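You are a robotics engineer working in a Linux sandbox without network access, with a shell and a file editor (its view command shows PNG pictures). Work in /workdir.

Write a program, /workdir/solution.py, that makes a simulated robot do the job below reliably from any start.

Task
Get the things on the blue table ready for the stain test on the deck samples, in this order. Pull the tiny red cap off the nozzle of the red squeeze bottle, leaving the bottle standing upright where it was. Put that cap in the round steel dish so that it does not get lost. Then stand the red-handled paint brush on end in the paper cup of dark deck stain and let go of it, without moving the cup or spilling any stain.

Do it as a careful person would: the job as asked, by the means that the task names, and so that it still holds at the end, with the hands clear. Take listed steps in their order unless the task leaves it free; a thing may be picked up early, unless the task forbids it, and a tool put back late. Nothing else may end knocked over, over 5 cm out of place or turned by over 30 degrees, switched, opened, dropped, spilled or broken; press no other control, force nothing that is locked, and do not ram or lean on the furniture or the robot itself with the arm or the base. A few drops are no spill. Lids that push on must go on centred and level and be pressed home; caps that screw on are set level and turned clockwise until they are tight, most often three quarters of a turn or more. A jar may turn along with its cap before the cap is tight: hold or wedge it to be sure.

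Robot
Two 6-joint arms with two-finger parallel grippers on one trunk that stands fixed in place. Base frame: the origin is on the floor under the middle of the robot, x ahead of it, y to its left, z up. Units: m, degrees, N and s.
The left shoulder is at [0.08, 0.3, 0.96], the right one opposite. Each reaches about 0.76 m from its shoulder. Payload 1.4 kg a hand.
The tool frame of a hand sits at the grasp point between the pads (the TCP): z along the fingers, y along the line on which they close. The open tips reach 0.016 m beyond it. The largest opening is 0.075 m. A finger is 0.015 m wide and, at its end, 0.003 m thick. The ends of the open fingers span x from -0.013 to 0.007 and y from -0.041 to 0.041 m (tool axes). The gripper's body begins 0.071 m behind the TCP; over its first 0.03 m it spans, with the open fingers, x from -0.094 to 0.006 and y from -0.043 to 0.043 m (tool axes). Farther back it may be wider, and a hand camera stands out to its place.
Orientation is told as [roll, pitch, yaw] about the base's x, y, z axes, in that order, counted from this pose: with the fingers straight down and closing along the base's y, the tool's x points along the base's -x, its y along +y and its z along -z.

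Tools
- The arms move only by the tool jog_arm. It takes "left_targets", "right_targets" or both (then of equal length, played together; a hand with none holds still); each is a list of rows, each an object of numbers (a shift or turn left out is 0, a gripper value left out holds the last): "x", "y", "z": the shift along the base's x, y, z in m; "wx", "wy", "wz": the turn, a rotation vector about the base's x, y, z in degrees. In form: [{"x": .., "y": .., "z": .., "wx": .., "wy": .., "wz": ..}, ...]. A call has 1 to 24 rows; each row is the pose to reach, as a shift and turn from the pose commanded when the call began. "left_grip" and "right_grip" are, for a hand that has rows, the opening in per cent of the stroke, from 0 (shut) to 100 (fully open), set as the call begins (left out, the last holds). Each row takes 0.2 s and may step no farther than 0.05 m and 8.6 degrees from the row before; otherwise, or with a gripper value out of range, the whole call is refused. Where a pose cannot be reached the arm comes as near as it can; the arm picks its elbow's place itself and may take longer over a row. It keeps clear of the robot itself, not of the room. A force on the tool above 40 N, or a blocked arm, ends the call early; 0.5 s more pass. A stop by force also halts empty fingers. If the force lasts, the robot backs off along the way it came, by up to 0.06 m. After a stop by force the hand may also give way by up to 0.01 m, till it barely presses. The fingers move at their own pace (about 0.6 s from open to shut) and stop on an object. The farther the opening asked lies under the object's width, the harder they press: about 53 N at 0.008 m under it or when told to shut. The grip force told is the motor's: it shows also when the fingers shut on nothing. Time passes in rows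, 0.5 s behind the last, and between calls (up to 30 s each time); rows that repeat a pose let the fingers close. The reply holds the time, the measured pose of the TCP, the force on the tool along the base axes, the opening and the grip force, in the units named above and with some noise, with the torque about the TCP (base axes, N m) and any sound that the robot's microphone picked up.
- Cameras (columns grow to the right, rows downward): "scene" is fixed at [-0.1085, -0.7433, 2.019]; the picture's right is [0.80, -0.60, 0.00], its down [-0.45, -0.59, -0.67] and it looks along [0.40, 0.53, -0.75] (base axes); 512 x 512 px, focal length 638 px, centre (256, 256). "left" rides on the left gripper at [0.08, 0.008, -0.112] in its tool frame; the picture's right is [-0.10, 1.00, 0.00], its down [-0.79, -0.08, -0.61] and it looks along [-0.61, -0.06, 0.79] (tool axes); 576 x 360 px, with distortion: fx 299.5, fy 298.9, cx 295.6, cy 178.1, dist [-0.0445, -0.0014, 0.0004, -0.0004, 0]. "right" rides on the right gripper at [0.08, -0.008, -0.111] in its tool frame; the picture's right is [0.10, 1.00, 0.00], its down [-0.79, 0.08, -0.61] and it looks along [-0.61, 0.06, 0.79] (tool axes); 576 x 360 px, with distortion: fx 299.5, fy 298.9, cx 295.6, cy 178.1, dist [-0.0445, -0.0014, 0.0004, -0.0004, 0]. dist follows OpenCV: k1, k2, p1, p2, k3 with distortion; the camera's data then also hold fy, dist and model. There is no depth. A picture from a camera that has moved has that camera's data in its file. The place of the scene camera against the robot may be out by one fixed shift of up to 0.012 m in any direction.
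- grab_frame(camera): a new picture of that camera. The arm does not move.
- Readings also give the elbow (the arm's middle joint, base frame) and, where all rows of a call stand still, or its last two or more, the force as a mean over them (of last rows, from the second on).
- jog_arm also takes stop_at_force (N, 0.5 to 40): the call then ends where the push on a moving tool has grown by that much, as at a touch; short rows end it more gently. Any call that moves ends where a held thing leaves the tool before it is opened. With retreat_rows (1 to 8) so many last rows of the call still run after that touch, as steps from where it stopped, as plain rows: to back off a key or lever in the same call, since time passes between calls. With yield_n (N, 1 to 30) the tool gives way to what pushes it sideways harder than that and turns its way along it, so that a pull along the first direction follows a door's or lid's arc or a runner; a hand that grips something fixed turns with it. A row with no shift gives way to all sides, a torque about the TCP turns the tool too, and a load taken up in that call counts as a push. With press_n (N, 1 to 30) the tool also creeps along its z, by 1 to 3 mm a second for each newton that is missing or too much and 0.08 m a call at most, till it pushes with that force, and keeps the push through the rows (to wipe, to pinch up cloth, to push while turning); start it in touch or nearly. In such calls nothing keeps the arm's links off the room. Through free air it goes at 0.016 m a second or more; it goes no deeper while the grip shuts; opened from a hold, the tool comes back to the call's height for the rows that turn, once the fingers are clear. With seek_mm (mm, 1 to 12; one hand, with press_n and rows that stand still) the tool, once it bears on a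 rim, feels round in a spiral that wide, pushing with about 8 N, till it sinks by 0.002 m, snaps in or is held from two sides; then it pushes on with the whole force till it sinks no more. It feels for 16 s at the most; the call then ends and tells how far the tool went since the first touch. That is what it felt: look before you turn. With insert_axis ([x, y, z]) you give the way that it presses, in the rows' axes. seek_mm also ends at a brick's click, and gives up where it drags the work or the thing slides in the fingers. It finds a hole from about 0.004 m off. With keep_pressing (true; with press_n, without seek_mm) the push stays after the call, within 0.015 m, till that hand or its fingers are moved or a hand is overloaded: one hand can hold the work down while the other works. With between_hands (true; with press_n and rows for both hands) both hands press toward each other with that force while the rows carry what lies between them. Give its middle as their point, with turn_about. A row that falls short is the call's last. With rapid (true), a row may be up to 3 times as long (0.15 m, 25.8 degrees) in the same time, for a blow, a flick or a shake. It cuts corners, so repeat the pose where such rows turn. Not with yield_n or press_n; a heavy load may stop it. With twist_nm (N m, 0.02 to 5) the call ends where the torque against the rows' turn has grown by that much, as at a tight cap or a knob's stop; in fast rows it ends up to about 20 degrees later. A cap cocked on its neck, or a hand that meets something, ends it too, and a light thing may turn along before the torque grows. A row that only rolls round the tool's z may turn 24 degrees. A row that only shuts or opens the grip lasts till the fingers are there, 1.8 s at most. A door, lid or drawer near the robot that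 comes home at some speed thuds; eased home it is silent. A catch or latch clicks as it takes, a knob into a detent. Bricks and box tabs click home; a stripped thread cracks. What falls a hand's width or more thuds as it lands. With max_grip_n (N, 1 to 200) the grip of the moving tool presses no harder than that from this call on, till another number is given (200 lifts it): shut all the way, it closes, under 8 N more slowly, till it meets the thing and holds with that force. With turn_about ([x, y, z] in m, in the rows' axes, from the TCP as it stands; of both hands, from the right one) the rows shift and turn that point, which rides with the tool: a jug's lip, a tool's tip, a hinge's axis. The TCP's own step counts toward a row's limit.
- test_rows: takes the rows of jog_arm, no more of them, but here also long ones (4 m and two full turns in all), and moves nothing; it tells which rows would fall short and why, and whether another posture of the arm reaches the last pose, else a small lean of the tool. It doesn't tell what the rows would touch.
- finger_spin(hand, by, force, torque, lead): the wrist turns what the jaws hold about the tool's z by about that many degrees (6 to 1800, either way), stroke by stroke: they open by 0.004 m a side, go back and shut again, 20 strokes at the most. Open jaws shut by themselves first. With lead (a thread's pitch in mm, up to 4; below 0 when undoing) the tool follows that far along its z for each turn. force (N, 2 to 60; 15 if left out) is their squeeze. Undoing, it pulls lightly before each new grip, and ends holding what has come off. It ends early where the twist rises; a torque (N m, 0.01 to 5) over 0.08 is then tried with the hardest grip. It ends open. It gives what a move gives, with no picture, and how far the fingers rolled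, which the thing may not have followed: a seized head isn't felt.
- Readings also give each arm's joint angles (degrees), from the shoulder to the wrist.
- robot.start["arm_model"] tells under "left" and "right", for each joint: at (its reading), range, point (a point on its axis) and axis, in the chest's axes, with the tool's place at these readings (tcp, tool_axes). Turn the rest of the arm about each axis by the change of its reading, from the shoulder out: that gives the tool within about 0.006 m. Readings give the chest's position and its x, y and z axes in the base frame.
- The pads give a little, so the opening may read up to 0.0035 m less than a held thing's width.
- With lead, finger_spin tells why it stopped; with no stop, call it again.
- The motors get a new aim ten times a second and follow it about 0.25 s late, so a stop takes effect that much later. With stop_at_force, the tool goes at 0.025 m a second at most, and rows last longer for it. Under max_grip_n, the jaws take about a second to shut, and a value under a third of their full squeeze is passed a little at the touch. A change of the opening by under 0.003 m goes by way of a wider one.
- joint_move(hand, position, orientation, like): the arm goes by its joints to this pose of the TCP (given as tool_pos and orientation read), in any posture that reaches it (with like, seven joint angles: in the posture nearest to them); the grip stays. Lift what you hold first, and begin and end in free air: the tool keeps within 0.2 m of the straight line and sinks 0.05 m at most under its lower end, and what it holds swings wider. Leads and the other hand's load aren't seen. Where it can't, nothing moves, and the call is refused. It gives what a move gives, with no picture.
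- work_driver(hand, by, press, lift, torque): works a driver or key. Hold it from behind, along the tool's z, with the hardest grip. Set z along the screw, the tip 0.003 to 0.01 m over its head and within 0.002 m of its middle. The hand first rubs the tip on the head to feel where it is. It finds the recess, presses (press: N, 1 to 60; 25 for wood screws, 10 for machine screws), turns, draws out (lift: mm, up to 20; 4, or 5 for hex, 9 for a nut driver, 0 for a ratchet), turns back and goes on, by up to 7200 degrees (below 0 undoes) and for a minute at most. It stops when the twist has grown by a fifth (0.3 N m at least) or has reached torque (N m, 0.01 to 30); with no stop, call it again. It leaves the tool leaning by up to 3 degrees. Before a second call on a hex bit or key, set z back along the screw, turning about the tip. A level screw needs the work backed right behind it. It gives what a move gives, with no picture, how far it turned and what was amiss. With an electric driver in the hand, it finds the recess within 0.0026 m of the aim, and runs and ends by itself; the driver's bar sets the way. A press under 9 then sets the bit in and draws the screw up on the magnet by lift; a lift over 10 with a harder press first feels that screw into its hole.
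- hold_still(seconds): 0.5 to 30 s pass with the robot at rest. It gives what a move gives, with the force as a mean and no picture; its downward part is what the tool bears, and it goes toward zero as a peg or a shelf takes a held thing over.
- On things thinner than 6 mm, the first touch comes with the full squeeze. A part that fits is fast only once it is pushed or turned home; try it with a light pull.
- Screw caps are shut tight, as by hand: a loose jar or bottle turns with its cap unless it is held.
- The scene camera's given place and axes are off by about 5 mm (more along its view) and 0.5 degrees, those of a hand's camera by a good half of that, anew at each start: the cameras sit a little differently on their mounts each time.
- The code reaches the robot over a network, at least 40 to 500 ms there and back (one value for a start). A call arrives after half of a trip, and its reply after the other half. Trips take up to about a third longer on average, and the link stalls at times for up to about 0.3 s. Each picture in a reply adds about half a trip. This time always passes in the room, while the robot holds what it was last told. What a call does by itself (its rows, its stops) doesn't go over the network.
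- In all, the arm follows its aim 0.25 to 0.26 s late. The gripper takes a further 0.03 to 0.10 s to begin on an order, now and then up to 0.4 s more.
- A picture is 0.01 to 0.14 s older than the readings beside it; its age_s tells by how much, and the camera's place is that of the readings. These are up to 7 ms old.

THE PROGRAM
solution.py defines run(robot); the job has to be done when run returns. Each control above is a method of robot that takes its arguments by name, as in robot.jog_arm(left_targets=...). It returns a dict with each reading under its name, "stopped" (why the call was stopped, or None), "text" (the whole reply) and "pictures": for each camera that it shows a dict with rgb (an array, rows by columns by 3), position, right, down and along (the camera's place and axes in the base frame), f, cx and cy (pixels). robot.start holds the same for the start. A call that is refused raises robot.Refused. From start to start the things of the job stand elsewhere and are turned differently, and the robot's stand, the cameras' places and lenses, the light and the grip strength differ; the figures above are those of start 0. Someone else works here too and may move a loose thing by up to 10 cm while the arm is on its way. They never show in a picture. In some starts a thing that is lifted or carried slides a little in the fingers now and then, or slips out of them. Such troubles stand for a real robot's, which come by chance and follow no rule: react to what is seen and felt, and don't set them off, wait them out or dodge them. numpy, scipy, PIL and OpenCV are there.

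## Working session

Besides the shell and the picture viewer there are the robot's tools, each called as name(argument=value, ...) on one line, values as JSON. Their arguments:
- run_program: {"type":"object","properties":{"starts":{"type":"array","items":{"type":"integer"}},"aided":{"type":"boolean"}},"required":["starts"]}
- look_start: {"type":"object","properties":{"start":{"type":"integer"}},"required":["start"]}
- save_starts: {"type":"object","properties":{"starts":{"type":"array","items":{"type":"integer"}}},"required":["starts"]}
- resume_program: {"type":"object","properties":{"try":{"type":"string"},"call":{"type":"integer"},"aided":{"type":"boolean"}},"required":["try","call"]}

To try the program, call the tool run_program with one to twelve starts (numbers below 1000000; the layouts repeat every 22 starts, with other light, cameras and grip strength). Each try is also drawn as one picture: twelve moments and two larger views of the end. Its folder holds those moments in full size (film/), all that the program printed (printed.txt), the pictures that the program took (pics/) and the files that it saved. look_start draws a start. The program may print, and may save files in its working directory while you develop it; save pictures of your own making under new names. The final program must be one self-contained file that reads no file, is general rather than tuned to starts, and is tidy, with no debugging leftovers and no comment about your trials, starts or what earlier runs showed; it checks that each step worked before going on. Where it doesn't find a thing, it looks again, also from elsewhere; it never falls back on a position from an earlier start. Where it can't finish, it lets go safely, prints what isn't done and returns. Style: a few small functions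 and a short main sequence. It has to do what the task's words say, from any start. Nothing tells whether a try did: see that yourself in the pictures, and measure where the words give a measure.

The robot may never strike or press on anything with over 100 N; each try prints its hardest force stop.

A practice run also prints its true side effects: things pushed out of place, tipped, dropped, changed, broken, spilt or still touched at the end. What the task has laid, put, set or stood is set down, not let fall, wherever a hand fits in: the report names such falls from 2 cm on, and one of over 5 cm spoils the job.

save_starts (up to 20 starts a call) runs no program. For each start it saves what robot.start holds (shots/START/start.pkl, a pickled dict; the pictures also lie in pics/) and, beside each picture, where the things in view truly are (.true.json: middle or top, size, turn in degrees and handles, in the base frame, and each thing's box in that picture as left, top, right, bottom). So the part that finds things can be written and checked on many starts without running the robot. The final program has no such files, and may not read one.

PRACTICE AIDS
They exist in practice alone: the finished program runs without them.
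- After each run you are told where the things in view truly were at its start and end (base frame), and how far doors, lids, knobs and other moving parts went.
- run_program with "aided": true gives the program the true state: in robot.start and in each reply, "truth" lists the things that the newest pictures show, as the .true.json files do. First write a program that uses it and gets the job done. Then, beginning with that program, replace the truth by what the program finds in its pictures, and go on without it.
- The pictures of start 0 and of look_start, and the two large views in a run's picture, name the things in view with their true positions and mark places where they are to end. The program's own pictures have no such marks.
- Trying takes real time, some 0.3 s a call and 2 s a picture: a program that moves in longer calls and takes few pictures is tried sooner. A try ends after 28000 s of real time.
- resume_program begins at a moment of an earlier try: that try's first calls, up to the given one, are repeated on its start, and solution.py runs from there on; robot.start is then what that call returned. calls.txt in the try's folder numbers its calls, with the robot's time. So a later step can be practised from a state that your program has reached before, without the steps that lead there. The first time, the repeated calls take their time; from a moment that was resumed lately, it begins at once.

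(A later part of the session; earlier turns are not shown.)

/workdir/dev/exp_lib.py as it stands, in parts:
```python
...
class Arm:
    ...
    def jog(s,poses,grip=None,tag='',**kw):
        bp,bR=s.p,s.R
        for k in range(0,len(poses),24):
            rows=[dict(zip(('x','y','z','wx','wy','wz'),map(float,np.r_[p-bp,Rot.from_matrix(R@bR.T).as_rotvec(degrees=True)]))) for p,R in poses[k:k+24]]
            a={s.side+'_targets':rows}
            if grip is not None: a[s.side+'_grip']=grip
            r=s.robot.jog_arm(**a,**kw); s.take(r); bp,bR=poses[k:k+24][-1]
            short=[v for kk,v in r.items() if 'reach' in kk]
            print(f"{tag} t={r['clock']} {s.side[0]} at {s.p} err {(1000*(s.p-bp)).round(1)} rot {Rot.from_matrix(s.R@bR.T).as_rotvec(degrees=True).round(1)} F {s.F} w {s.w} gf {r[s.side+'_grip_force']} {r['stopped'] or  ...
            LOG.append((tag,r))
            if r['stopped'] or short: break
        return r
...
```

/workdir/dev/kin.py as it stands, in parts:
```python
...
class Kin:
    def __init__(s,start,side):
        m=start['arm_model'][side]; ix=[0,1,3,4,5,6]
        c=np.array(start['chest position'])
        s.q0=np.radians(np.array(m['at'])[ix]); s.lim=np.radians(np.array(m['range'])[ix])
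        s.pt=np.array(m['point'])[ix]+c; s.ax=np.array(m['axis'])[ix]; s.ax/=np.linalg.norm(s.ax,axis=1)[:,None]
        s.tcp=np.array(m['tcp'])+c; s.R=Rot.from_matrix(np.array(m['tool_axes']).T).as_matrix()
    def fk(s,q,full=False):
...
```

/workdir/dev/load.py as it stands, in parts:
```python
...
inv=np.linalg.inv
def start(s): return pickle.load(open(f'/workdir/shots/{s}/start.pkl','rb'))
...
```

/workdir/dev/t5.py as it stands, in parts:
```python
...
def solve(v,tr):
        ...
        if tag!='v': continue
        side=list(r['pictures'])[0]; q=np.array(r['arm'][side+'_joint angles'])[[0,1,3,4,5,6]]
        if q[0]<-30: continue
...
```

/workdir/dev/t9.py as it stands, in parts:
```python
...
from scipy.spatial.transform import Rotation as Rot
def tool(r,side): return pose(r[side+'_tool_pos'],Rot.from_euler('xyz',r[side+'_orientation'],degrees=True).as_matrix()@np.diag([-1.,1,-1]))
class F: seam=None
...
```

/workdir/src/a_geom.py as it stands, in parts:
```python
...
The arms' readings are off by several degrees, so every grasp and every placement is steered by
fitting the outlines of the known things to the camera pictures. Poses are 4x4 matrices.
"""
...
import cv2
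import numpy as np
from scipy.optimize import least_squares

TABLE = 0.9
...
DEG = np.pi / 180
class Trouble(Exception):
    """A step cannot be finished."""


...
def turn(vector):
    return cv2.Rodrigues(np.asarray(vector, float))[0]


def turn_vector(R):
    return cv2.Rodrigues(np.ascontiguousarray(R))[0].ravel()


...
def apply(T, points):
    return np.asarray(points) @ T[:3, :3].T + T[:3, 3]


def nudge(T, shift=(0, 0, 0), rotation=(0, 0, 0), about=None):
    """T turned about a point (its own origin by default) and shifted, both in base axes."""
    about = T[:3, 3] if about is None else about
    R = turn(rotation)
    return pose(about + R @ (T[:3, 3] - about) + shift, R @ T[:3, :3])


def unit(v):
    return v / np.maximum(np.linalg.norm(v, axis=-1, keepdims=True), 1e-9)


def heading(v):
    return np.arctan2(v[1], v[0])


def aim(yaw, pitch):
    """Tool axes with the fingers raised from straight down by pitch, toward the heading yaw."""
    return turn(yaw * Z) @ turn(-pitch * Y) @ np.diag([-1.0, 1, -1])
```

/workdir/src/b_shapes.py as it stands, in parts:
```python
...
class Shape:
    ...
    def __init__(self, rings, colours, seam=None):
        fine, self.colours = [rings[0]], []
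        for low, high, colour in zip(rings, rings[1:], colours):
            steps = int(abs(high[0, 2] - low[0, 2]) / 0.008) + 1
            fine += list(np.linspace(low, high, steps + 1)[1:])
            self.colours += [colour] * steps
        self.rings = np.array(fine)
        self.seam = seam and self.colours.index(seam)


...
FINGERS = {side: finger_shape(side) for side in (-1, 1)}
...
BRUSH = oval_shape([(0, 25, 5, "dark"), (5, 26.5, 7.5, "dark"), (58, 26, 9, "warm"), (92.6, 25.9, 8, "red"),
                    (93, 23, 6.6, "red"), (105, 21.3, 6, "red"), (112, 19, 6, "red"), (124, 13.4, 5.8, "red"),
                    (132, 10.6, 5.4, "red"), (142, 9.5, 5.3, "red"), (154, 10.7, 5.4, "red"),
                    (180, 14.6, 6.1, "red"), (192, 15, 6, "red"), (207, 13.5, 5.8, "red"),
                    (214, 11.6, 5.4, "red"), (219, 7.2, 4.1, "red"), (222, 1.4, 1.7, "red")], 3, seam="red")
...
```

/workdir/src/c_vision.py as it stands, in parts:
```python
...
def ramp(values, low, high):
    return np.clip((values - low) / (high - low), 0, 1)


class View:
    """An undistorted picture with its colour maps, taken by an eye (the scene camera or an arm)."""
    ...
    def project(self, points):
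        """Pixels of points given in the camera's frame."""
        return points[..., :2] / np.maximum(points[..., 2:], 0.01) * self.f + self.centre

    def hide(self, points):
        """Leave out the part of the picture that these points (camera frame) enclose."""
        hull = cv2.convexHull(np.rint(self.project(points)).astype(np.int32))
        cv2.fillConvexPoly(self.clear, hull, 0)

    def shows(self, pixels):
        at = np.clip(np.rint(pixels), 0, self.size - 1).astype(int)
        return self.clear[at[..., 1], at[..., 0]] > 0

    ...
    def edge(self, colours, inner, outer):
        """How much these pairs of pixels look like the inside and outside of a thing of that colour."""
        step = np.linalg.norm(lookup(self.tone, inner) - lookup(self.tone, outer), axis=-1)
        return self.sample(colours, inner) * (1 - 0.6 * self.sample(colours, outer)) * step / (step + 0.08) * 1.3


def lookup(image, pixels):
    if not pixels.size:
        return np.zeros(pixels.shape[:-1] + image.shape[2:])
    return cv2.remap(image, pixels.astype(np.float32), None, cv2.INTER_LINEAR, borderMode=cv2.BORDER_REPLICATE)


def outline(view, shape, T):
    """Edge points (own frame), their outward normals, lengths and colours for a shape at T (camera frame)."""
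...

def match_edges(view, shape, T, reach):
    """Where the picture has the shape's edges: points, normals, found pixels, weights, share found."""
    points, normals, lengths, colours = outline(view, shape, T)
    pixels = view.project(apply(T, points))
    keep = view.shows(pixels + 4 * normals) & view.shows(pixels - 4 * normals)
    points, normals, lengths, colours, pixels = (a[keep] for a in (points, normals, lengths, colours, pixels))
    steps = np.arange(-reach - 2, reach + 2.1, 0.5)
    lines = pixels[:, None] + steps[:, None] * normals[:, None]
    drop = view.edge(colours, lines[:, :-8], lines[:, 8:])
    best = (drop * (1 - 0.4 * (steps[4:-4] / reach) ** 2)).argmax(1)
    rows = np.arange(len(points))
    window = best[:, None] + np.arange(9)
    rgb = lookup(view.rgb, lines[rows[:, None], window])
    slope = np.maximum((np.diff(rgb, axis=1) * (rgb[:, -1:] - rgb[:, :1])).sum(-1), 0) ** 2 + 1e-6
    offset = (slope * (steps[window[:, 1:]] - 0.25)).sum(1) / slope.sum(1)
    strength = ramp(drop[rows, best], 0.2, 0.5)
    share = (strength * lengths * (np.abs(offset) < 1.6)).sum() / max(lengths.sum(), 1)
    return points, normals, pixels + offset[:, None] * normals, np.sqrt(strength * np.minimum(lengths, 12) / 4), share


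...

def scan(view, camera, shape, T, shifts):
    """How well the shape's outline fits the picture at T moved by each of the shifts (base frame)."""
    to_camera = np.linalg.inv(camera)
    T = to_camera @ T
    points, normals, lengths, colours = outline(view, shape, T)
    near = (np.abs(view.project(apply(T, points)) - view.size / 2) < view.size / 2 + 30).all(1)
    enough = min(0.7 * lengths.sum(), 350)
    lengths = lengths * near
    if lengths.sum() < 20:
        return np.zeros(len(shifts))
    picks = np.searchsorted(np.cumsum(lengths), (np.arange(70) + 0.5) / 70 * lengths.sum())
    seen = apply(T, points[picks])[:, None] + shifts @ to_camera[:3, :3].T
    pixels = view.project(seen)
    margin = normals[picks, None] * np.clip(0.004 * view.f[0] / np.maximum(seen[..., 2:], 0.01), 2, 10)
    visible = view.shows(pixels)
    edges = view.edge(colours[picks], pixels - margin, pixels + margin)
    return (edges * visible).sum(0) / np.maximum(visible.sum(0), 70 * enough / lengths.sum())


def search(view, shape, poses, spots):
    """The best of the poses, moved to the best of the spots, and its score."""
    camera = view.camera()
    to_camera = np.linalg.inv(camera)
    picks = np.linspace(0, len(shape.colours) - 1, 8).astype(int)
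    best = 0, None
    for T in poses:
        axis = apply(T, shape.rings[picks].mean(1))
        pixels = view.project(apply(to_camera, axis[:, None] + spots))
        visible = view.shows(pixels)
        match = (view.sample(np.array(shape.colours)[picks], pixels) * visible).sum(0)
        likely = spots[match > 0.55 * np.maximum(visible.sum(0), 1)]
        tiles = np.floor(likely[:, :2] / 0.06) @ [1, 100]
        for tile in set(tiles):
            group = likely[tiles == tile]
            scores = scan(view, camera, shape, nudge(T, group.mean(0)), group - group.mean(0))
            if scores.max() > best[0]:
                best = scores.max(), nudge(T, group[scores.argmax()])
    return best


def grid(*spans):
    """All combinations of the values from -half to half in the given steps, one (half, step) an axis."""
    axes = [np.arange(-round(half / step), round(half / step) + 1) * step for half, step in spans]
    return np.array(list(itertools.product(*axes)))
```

View /workdir/dev/s.jpg

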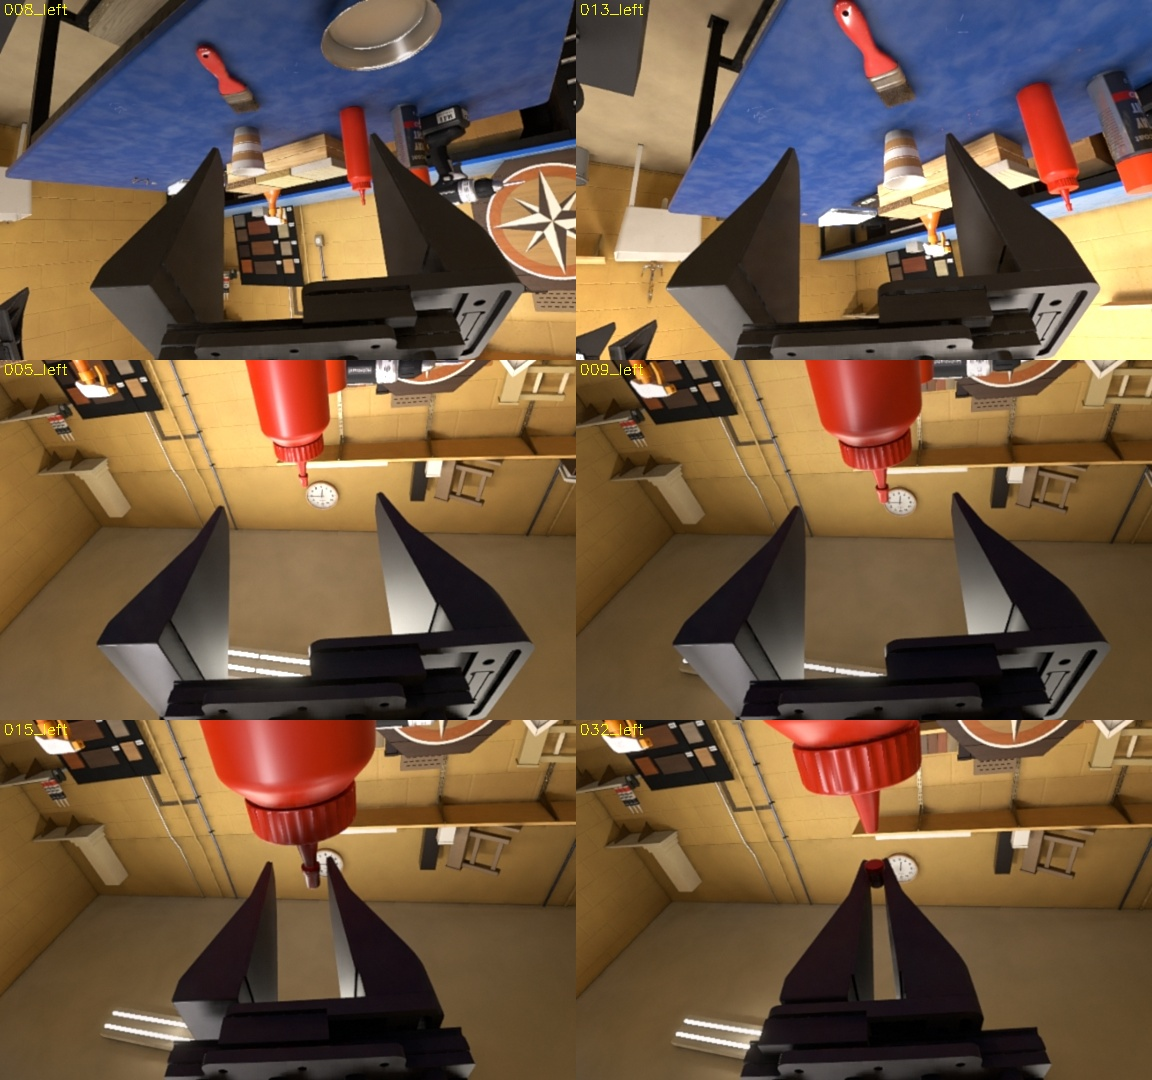

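```bash
cd /workdir; python3 - <<'E'
import re
s=open('src/a_geom.py').read()
s=s.replace("import numpy as np\n","import numpy as np\nfrom numpy.linalg import inv, norm\n").replace("np.linalg.norm","norm")
s=s.replace("def heading(v):","def place(T):\n    return T[:3, 3]\n\n\ndef heading(v):")
open('src/a_geom.py','w').write(s)
s=open('src/c_vision.py').read()
s=s.replace("np.linalg.norm","norm").replace("np.linalg.inv","inv")
a=s.index("def match_edges"); b=s.index("def scan(")
s=s[:a]+'''def enough(lengths):
    """The length of outline (pixels) that has to be in view to tell a thing by."""
    return max(min(0.7 * lengths.sum(), 300), 1)


def match_edges(view, shape, T, reach):
    """Where the picture has the shape's edges: points, normals, found pixels, weights, share found."""
    points, normals, lengths, colours = outline(view, shape, T)
    pixels, needed = view.project(apply(T, points)), enough(lengths)
    keep = view.shows(pixels + 4 * normals) & view.shows(pixels - 4 * normals)
    points, normals, lengths, colours, pixels = (a[keep] for a in (points, normals, lengths, colours, pixels))
    steps = np.arange(-reach - 2, reach + 2.1, 0.5)
    lines = pixels[:, None] + steps[:, None] * normals[:, None]
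    drop = view.edge(colours, lines[:, :-8], lines[:, 8:])
    best = (drop * (1 - 0.4 * (steps[4:-4] / reach) ** 2)).argmax(1)
    rows = np.arange(len(points))
    window = best[:, None] + np.arange(9)
    rgb = lookup(view.rgb, lines[rows[:, None], window])
    slope = np.maximum((np.diff(rgb, axis=1) * (rgb[:, -1:] - rgb[:, :1])).sum(-1), 0) ** 2 + 1e-6
    offset = (slope * (steps[window[:, 1:]] - 0.25)).sum(1) / slope.sum(1)
    strength = ramp(drop[rows, best], 0.2, 0.5)
    share = (strength * lengths * (np.abs(offset) < 1.6)).sum() / max(lengths.sum(), needed)
    return points, normals, pixels + offset[:, None] * normals, np.sqrt(strength * np.minimum(lengths, 12) / 4), share


'''+s[b:]
a=s.index("def scan("); b=s.index("def search(")
s=s[:a]+'''def scan(view, shape, T, shifts):
    """How well the shape's outline fits the picture at T moved by each of the shifts (camera frame)."""
    points, normals, lengths, colours = outline(view, shape, T)
    near = (np.abs(view.project(apply(T, points)) - view.size / 2) < view.size / 2 + 30).all(1)
    needed, lengths = enough(lengths), lengths * near
    if lengths.sum() < 20:
        return np.zeros(len(shifts))
    picks = np.searchsorted(np.cumsum(lengths), (np.arange(70) + 0.5) / 70 * lengths.sum())
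    seen = apply(T, points[picks])[:, None] + shifts
    pixels = view.project(seen)
    margin = normals[picks, None] * np.clip(0.004 * view.f[0] / np.maximum(seen[..., 2:], 0.01), 2, 10)
    visible = view.shows(pixels)
    edges = view.edge(colours[picks], pixels - margin, pixels + margin)
    return (edges * visible).sum(0) / np.maximum(visible.sum(0), 70 * needed / lengths.sum())


'''+s[b:]
s=s.replace('''    camera = view.camera()
    to_camera = inv(camera)
''','''    to_camera = inv(view.camera())
''').replace("scores = scan(view, camera, shape, nudge(T, group.mean(0)), group - group.mean(0))",
"middle = group.mean(0)\n            scores = scan(view, shape, to_camera @ nudge(T, middle), (group - middle) @ to_camera[:3, :3].T)")
s=s.rstrip()+'''


def align(view, things, slack):
    """The things' poses in the camera's frame, swung together by up to slack pixels to suit the picture."""
    swings = grid((slack, 2), (slack, 2), (0, 1)) / view.f[0]
    poses = [inv(view.camera()) @ thing.pose() for thing in things]
    scores = sum(scan(view, thing.shape, T, np.cross(swings, apply(T, thing.shape.middle))) ** 2
                 for thing, T in zip(things, poses))
    swing = swings[(scores * (1 - 0.2 * (norm(swings, axis=1) * view.f[0] / slack) ** 2)).argmax()]
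    return [pose(R=turn(swing)) @ T for T in poses]


def fit(views, things, parts, slack=12):
    """Change the errors of the parts, each within about its spread, till the things' outlines suit the views.

    Returns, for each view and thing, the share of the outline that the picture bears out.
    """
    before = np.array([part.error for part in parts])
    spread = np.array([part.spread for part in parts], float)
    pairs = list(itertools.product(views, things))

    def poses():
        return [A @ B for A, B in itertools.product([inv(v.camera()) for v in views], [t.pose() for t in things])]

    def match(starts, reach):
        return [match_edges(view, thing.shape, T, reach) for (view, thing), T in zip(pairs, starts)]

    def misfit(x, matches, scale):
        change = np.zeros(spread.shape)
        change[spread > 0] = x
        for part, error in zip(parts, before + change * spread):
            part.error = error
        rows = [x]
        for (view, _), T, (points, normals, found, weights, _) in zip(pairs, poses(), matches):
            miss = ((view.project(apply(T, points)) - found) * normals).sum(1)
            rows.append(weights * np.sign(miss) * scale * np.sqrt(np.log1p((miss / scale) ** 2)))
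        return np.concatenate(rows)

    x = np.zeros((spread > 0).sum())
    starts = [T for view in views for T in align(view, things, slack)]
    for reach in (8, 6, 4, 3, 2):
        x = least_squares(misfit, x, args=(match(starts, reach), reach / 3), method="lm", max_nfev=8 * len(x)).x
        misfit(x, [], 1)
        starts = poses()
    return np.reshape([m[4] for m in match(starts, 2)], (len(views), len(things)))


'''
open('src/c_vision.py','w').write(s)
s=open('src/b_shapes.py').read()
s=s.replace("        self.rings = np.array(fine)\n","        self.rings = np.array(fine)\n        self.middle = self.rings.mean((0, 1))\n")
open('src/b_shapes.py','w').write(s)
E
cat > src/d_robot.py <<'E'
# ---------------------------------------------------------------- the robot

JOINTS = [0, 1, 3, 4, 5, 6]  # the third reading belongs to no joint
OPEN = 0.075


class Part:
    """Something whose pose has an error for the fits to find; spread is how large that may be."""

    def __init__(self, spread):
        self.error, self.spread = np.zeros(6), np.array(spread, float)

    def corrected(self, T):
        return nudge(T, self.error[:3], self.error[3:])


class Thing(Part):
    """A shape at a pose, given in the base frame or, while an arm holds it, in that arm's tool frame."""

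    def __init__(self, name, shape, T=None):
        super().__init__([0] * 6)
        self.name, self.shape, self.T, self.holder = name, shape, None, None
        self.put(T)

    def put(self, T, holder=None):
        self.T, self.holder, self.error = T, holder, np.zeros(6)
        self.spread = [0.004] * 3 + [0.05, 0.15, 0.05] if holder else [0.01, 0.01, 0, 0, 0, 0.1 * (self.shape is BRUSH)]

    def local(self):
        return self.corrected(self.T)

    def pose(self):
        return self.holder.tool() @ self.local() if self.holder else self.local()

    def middle(self):
        return apply(self.pose(), self.shape.middle)


class SceneCamera(Part):
    def __init__(self, robot):
        super().__init__([0.007] * 3 + [0.5 * DEG] * 3)
        self.robot = robot

    def camera(self, view):
        return self.corrected(view.T)

    def look(self):
        return View(self.robot.grab_frame(camera="scene")["pictures"]["scene"], self)


class Arm(Part):
    """An arm with its camera. Its error is that of the joint readings; postures are true joint angles."""

    def __init__(self, robot, side):
        super().__init__([2 * DEG] * 6)
        self.robot, self.side, self.load = robot, side, None
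        model, chest = robot.start["arm_model"][side], np.array(robot.start["chest position"])
        self.rest, self.limits = (np.array(model[key])[JOINTS] * DEG for key in ("at", "range"))
        self.pivots, self.axes = np.array(model["point"])[JOINTS] + chest, unit(np.array(model["axis"])[JOINTS])
        self.rest_tool = pose(model["tcp"] + chest, turn(turn_vector(np.array(model["tool_axes"], float).T)))
        self.read(robot.start)
        self.lens = inv(self.fk(self.angles)) @ View(robot.start["pictures"][side]).T
        self.mount = Part([0.003] * 3 + [0.3 * DEG] * 3)

    def frames(self, q):
        T, frames = np.eye(4), []
        for pivot, axis, angle in zip(self.pivots, self.axes, q - self.rest):
            R = turn(axis * angle)
            T = T @ pose(pivot - R @ pivot, R)
            frames.append(T)
        return np.array(frames)

    def fk(self, q):
        return self.frames(q)[-1] @ self.rest_tool

    def joints(self, frames):
        """The joints' pivots and axes in the base frame."""
        pivots, axes = (np.einsum("nij,nj->ni", frames[:, :3, :3], v) for v in (self.pivots, self.axes))
        return pivots + frames[:, :3, 3], axes

    def ik(self, T, q=None, margin=0.0):
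        """The posture near q that puts the tool at T with every joint that far from its stops, or None."""
        if q is None:
            q = np.array([self.swing(place(T)), 20 * DEG, 80 * DEG, 30 * DEG, 90 * DEG, 0])
        for _ in range(30):
            frames = self.frames(q)
            now = frames[-1] @ self.rest_tool
            miss = np.r_[place(T) - place(now), 0.2 * turn_vector(T[:3, :3] @ now[:3, :3].T)]
            if norm(miss) < 5e-5:
                return q
            pivots, axes = self.joints(frames)
            J = np.r_[np.cross(axes, place(now) - pivots).T, 0.2 * axes.T]
            step = J.T @ np.linalg.solve(J @ J.T + 3e-5 * np.eye(6), miss)
            q = np.clip(q + step * min(1, 0.5 / np.abs(step).max()), *(self.limits + [margin, -margin]).T)
        return None

    def bearing(self, point):
        return heading(point - self.pivots[0])

    def swing(self, point):
        """The angle of the first joint that points the arm at a point."""
        return self.bearing(point) * self.axes[0, 2]

    def read(self, reply):
        roll, pitch, yaw = np.array(reply[self.side + "_orientation"]) * DEG
        T = pose(reply[self.side + "_tool_pos"], turn(yaw * Z) @ turn(pitch * Y) @ turn(roll * X) @ aim(0, 0))
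        rough = np.array(reply[self.side + "_joint angles"])[JOINTS] * DEG
        fine = self.ik(T, rough, -1)
        self.angles, self.width = rough if fine is None else fine, float(reply[self.side + "_grip_width"])

    def posture(self):
        return self.angles + self.error

    def tool(self):
        return self.fk(self.posture())

    def camera(self, view):
        return self.fk(view.angles + self.error) @ self.mount.corrected(self.lens)

    def fingers(self):
        return [Thing("finger", shape, pose(side * self.width / 2 * Y)) for side, shape in FINGERS.items()]

    def look(self, hide_fingers=True):
        view = View(self.robot.grab_frame(camera=self.side)["pictures"][self.side], self)
        angles = self.ik(view.T @ inv(self.lens), self.angles, -1)
        view.angles = self.angles = self.angles if angles is None else angles
        view.clear[275:] = 0
        for finger in self.fingers() * hide_fingers:
            view.hide(apply(inv(self.mount.corrected(self.lens)) @ finger.T, finger.shape.rings.reshape(-1, 3)))
        return view

    def calibrate(self):
        """Find how the camera sits on the hand from the fingers, with a light ground behind them."""
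        view, fingers = self.look(hide_fingers=False), self.fingers()
        for finger in fingers:
            finger.holder = self
        self.mount.error = np.zeros(6)
        return fit([view], fingers, [self.mount], 24).min() > 0.6

    def spheres(self, q):
        """Centres and radii of spheres that cover the arm in posture q, with its load."""
        frames = self.frames(q)
        tool, (pivots, _) = frames[-1] @ self.rest_tool, self.joints(frames)
        y = self.width / 2
        hand = [(0, side * (y + out), z, r) if z > -0.03 else (-0.02, side * (y + out), z, r)
                for side in (-1, 1) for out, z, r in ((0, 0.008, 0.008), (0, -0.015, 0.015), (0.003, -0.05, 0.03))]
        hand += [(-0.044, 0, -0.11, 0.055), (-0.044, 0, -0.165, 0.05), (0.08, 0, -0.112, 0.026), (0.04, 0, -0.125, 0.02)]
        if self.load and self.load.shape is BRUSH:
            hand += [(*apply(self.load.local(), [0, y, z]), 0.012) for y in (-0.016, 0.016) for z in (0.012, 0.05, 0.09)]
        hand = np.array(hand)
        links = np.linspace(pivots[2], pivots[3], 5)
        return np.r_[apply(tool, hand[:, :3]), links], np.r_[hand[:, 3], [0.045] * 5]

    def jog(self, poses, **options):
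        """Send the tool through poses (as the readings give them) from where it reads to be."""
        base = self.fk(self.angles)
        for first in range(0, len(poses), 24):
            batch = poses[first:first + 24]
            steps = [np.r_[place(T) - place(base), turn_vector(T[:3, :3] @ base[:3, :3].T) / DEG] for T in batch]
            rows = [dict(zip(("x", "y", "z", "wx", "wy", "wz"), step.tolist())) for step in steps]
            reply = self.robot.jog_arm(**{self.side + "_targets": rows}, **options)
            self.read(reply)
            base = batch[-1]
            if self.load and self.width < 0.004 or "left the tool" in (reply["stopped"] or ""):
                raise Slipped(f"the {self.load.name if self.load else 'load'} slipped out of the fingers")
            if reply["stopped"]:
                raise Trouble(f"the {self.side} arm was stopped: {reply['stopped']}")

    def follow(self, postures, pace=0.04):
        """Go through the postures by the joints, by about pace metres a row."""
        poses = []
        for a, b in zip([self.posture()] + postures, postures):
            fine = [self.fk(q - self.error) for q in np.linspace(a, b, 9)]
            length = max(max(norm(place(B) - place(A)), 0.3 * norm(turn_vector(B[:3, :3] @ A[:3, :3].T)))
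                         for A, B in zip(fine, fine[1:])) * 8
            poses += [self.fk(q - self.error) for q in np.linspace(a, b, int(length / pace) + 2)[1:]]
        self.jog(poses)

    def move(self, T, pace=0.015, within=1.0):
        """Go straight to T; the arm stops short on its friction, so go on till it is within that distance."""
        for _ in range(4):
            now, postures = self.tool(), [self.posture()]
            shift, rotation = place(T) - place(now), turn_vector(T[:3, :3] @ now[:3, :3].T)
            for share in np.linspace(0, 1, int(norm(shift) / 0.04) + 2)[1:]:
                postures.append(self.ik(nudge(now, share * shift, share * rotation), postures[-1], -3 * DEG))
                if postures[-1] is None:
                    raise Trouble(f"the {self.side} arm does not reach")
            self.follow(postures[1:], pace)
            if norm(place(T) - place(self.tool())) < within:
                return

    def grip(self, width, **options):
        self.jog([self.fk(self.angles)] * 4, **{self.side + "_grip": 100 * width / OPEN}, **options)


E
python3 - <<'E'
s=open('/workdir/src/a_geom.py').read()
s=s.replace('''    """A step cannot be finished."""
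''','''    """A step did not go as planned."""


class Slipped(Trouble):
    """A held thing has left the fingers."""
''')
open('/workdir/src/a_geom.py','w').write(s)
E
python3 - <<'E'
exec(open('/workdir/dev/load.py').read())
for s in range(22,40):
    st=start(s); print(s,st['left_tool_pos'],st['right_tool_pos'],st['left_joint angles'],st['right_joint angles'])
E
```

```text
22 [0.305, 0.3012, 1.0332] [0.2364, -0.4631, 1.0347] [0.1, 4.8, 0.0, 87.5, 87.8, 90.4, -0.2] [-36.2, 1.3, 0.0, 90.8, 87.7, 90.5, -35.9]
23 [0.3032, 0.2997, 1.0323] [0.2379, -0.4616, 1.0344] [0.4, 5.0, 0.0, 87.6, 88.2, 90.4, -0.2] [-36.2, 1.3, 0.0, 90.7, 87.6, 89.8, -35.9]
24 [0.3057, 0.3001, 0.8853] [0.3072, -0.3003, 0.8848] [-0.2, 7.9, 0.0, 118.2, 53.9, 89.6, -0.2] [-0.3, 7.8, 0.0, 118.3, 53.3, 89.6, -0.2]
25 [0.3034, 0.2996, 1.0329] [0.2368, -0.4623, 1.0344] [0.3, 4.9, 0.0, 87.5, 88.2, 90.3, -0.3] [-36.2, 1.4, 0.0, 90.8, 87.7, 90.3, -36.0]
26 [0.305, 0.298, 1.0331] [0.2367, -0.4628, 1.0345] [0.3, 4.8, 0.0, 87.5, 87.8, 89.7, -0.2] [-36.2, 1.4, 0.0, 90.8, 87.6, 90.4, -35.9]
27 [0.3058, 0.3024, 1.0331] [0.2375, -0.4611, 1.0338] [-0.3, 4.8, 0.0, 87.4, 87.7, 90.4, -0.3] [-36.2, 1.4, 0.0, 90.8, 87.7, 89.8, -35.9]
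28 [0.3064, 0.302, 1.0322] [0.2368, -0.4616, 1.0341] [-0.2, 4.8, 0.0, 87.6, 87.4, 90.3, -0.2] [-36.2, 1.4, 0.0, 90.8, 87.7, 90.1, -35.9]
29 [0.3063, 0.2991, 1.0335] [0.2378, -0.4615, 1.0344] [0.0, 4.7, 0.0, 87.4, 87.5, 89.6, -0.2] [-36.2, 1.4, 0.0, 90.7, 87.6, 89.8, -35.8]
30 [0.3063, 0.3008, 0.8844] [0.3066, -0.3022, 0.8845] [-0.3, 8.0, 0.0, 118.3, 53.6, 89.9, -0.2] [-0.2, 7.9, 0.0, 118.3, 53.4, 90.4, -0.3]
31 [0.3075, 0.2988, 0.8847] [0.2995, -0.2446, 0.8843] [0.3, 7.9, 0.0, 118.3, 53.4, 90.0, -0.2] [10.9, 7.6, 0.0, 118.7, 53.4, 89.7, 11.0]
32 [0.3035, 0.3005, 1.0324] [0.2368, -0.4639, 1.0348] [0.3, 5.0, 0.0, 87.5, 88.2, 90.4, -0.2] [-36.2, 1.3, 0.0, 90.7, 87.4, 90.6, -35.9]
33 [0.3087, 0.2982, 0.886] [0.303, -0.2992, 0.8846] [0.4, 7.7, 0.0, 118.1, 53.3, 89.9, -0.2] [0.0, 8.0, 0.0, 118.4, 54.2, 89.7, -0.3]
34 [0.2927, 0.3776, 0.8853] [0.3067, -0.2979, 0.8844] [-15.4, 7.2, 0.0, 119.0, 53.6, 90.4, -16.0] [0.3, 8.0, 0.0, 118.3, 53.5, 89.7, -0.3]
35 [0.3068, 0.3002, 1.0325] [0.2428, -0.4675, 1.0345] [-0.3, 4.8, 0.0, 87.5, 87.4, 89.6, -0.2] [-36.2, 1.2, 0.0, 90.6, 85.9, 90.5, -36.0]
36 [0.3061, 0.3029, 1.0327] [0.2376, -0.4611, 1.034] [-0.3, 4.9, 0.0, 87.5, 87.5, 90.4, -0.3] [-36.3, 1.4, 0.0, 90.8, 87.6, 89.7, -35.9]
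37 [0.3058, 0.2992, 1.0328] [0.2455, -0.4698, 1.0342] [0.2, 4.8, 0.0, 87.4, 87.7, 89.9, -0.3] [-36.2, 1.2, 0.0, 90.6, 85.0, 90.5, -36.1]
38 [0.305, 0.3021, 1.0324] [0.2372, -0.4634, 1.0346] [-0.2, 4.9, 0.0, 87.6, 87.7, 90.3, -0.3] [-36.2, 1.4, 0.0, 90.7, 87.5, 90.5, -36.0]
39 [0.3059, 0.3014, 1.033] [0.2366, -0.4626, 1.0347] [0.0, 4.8, 0.0, 87.4, 87.7, 90.4, -0.3] [-36.2, 1.3, 0.0, 90.8, 87.7, 90.4, -35.8]
```

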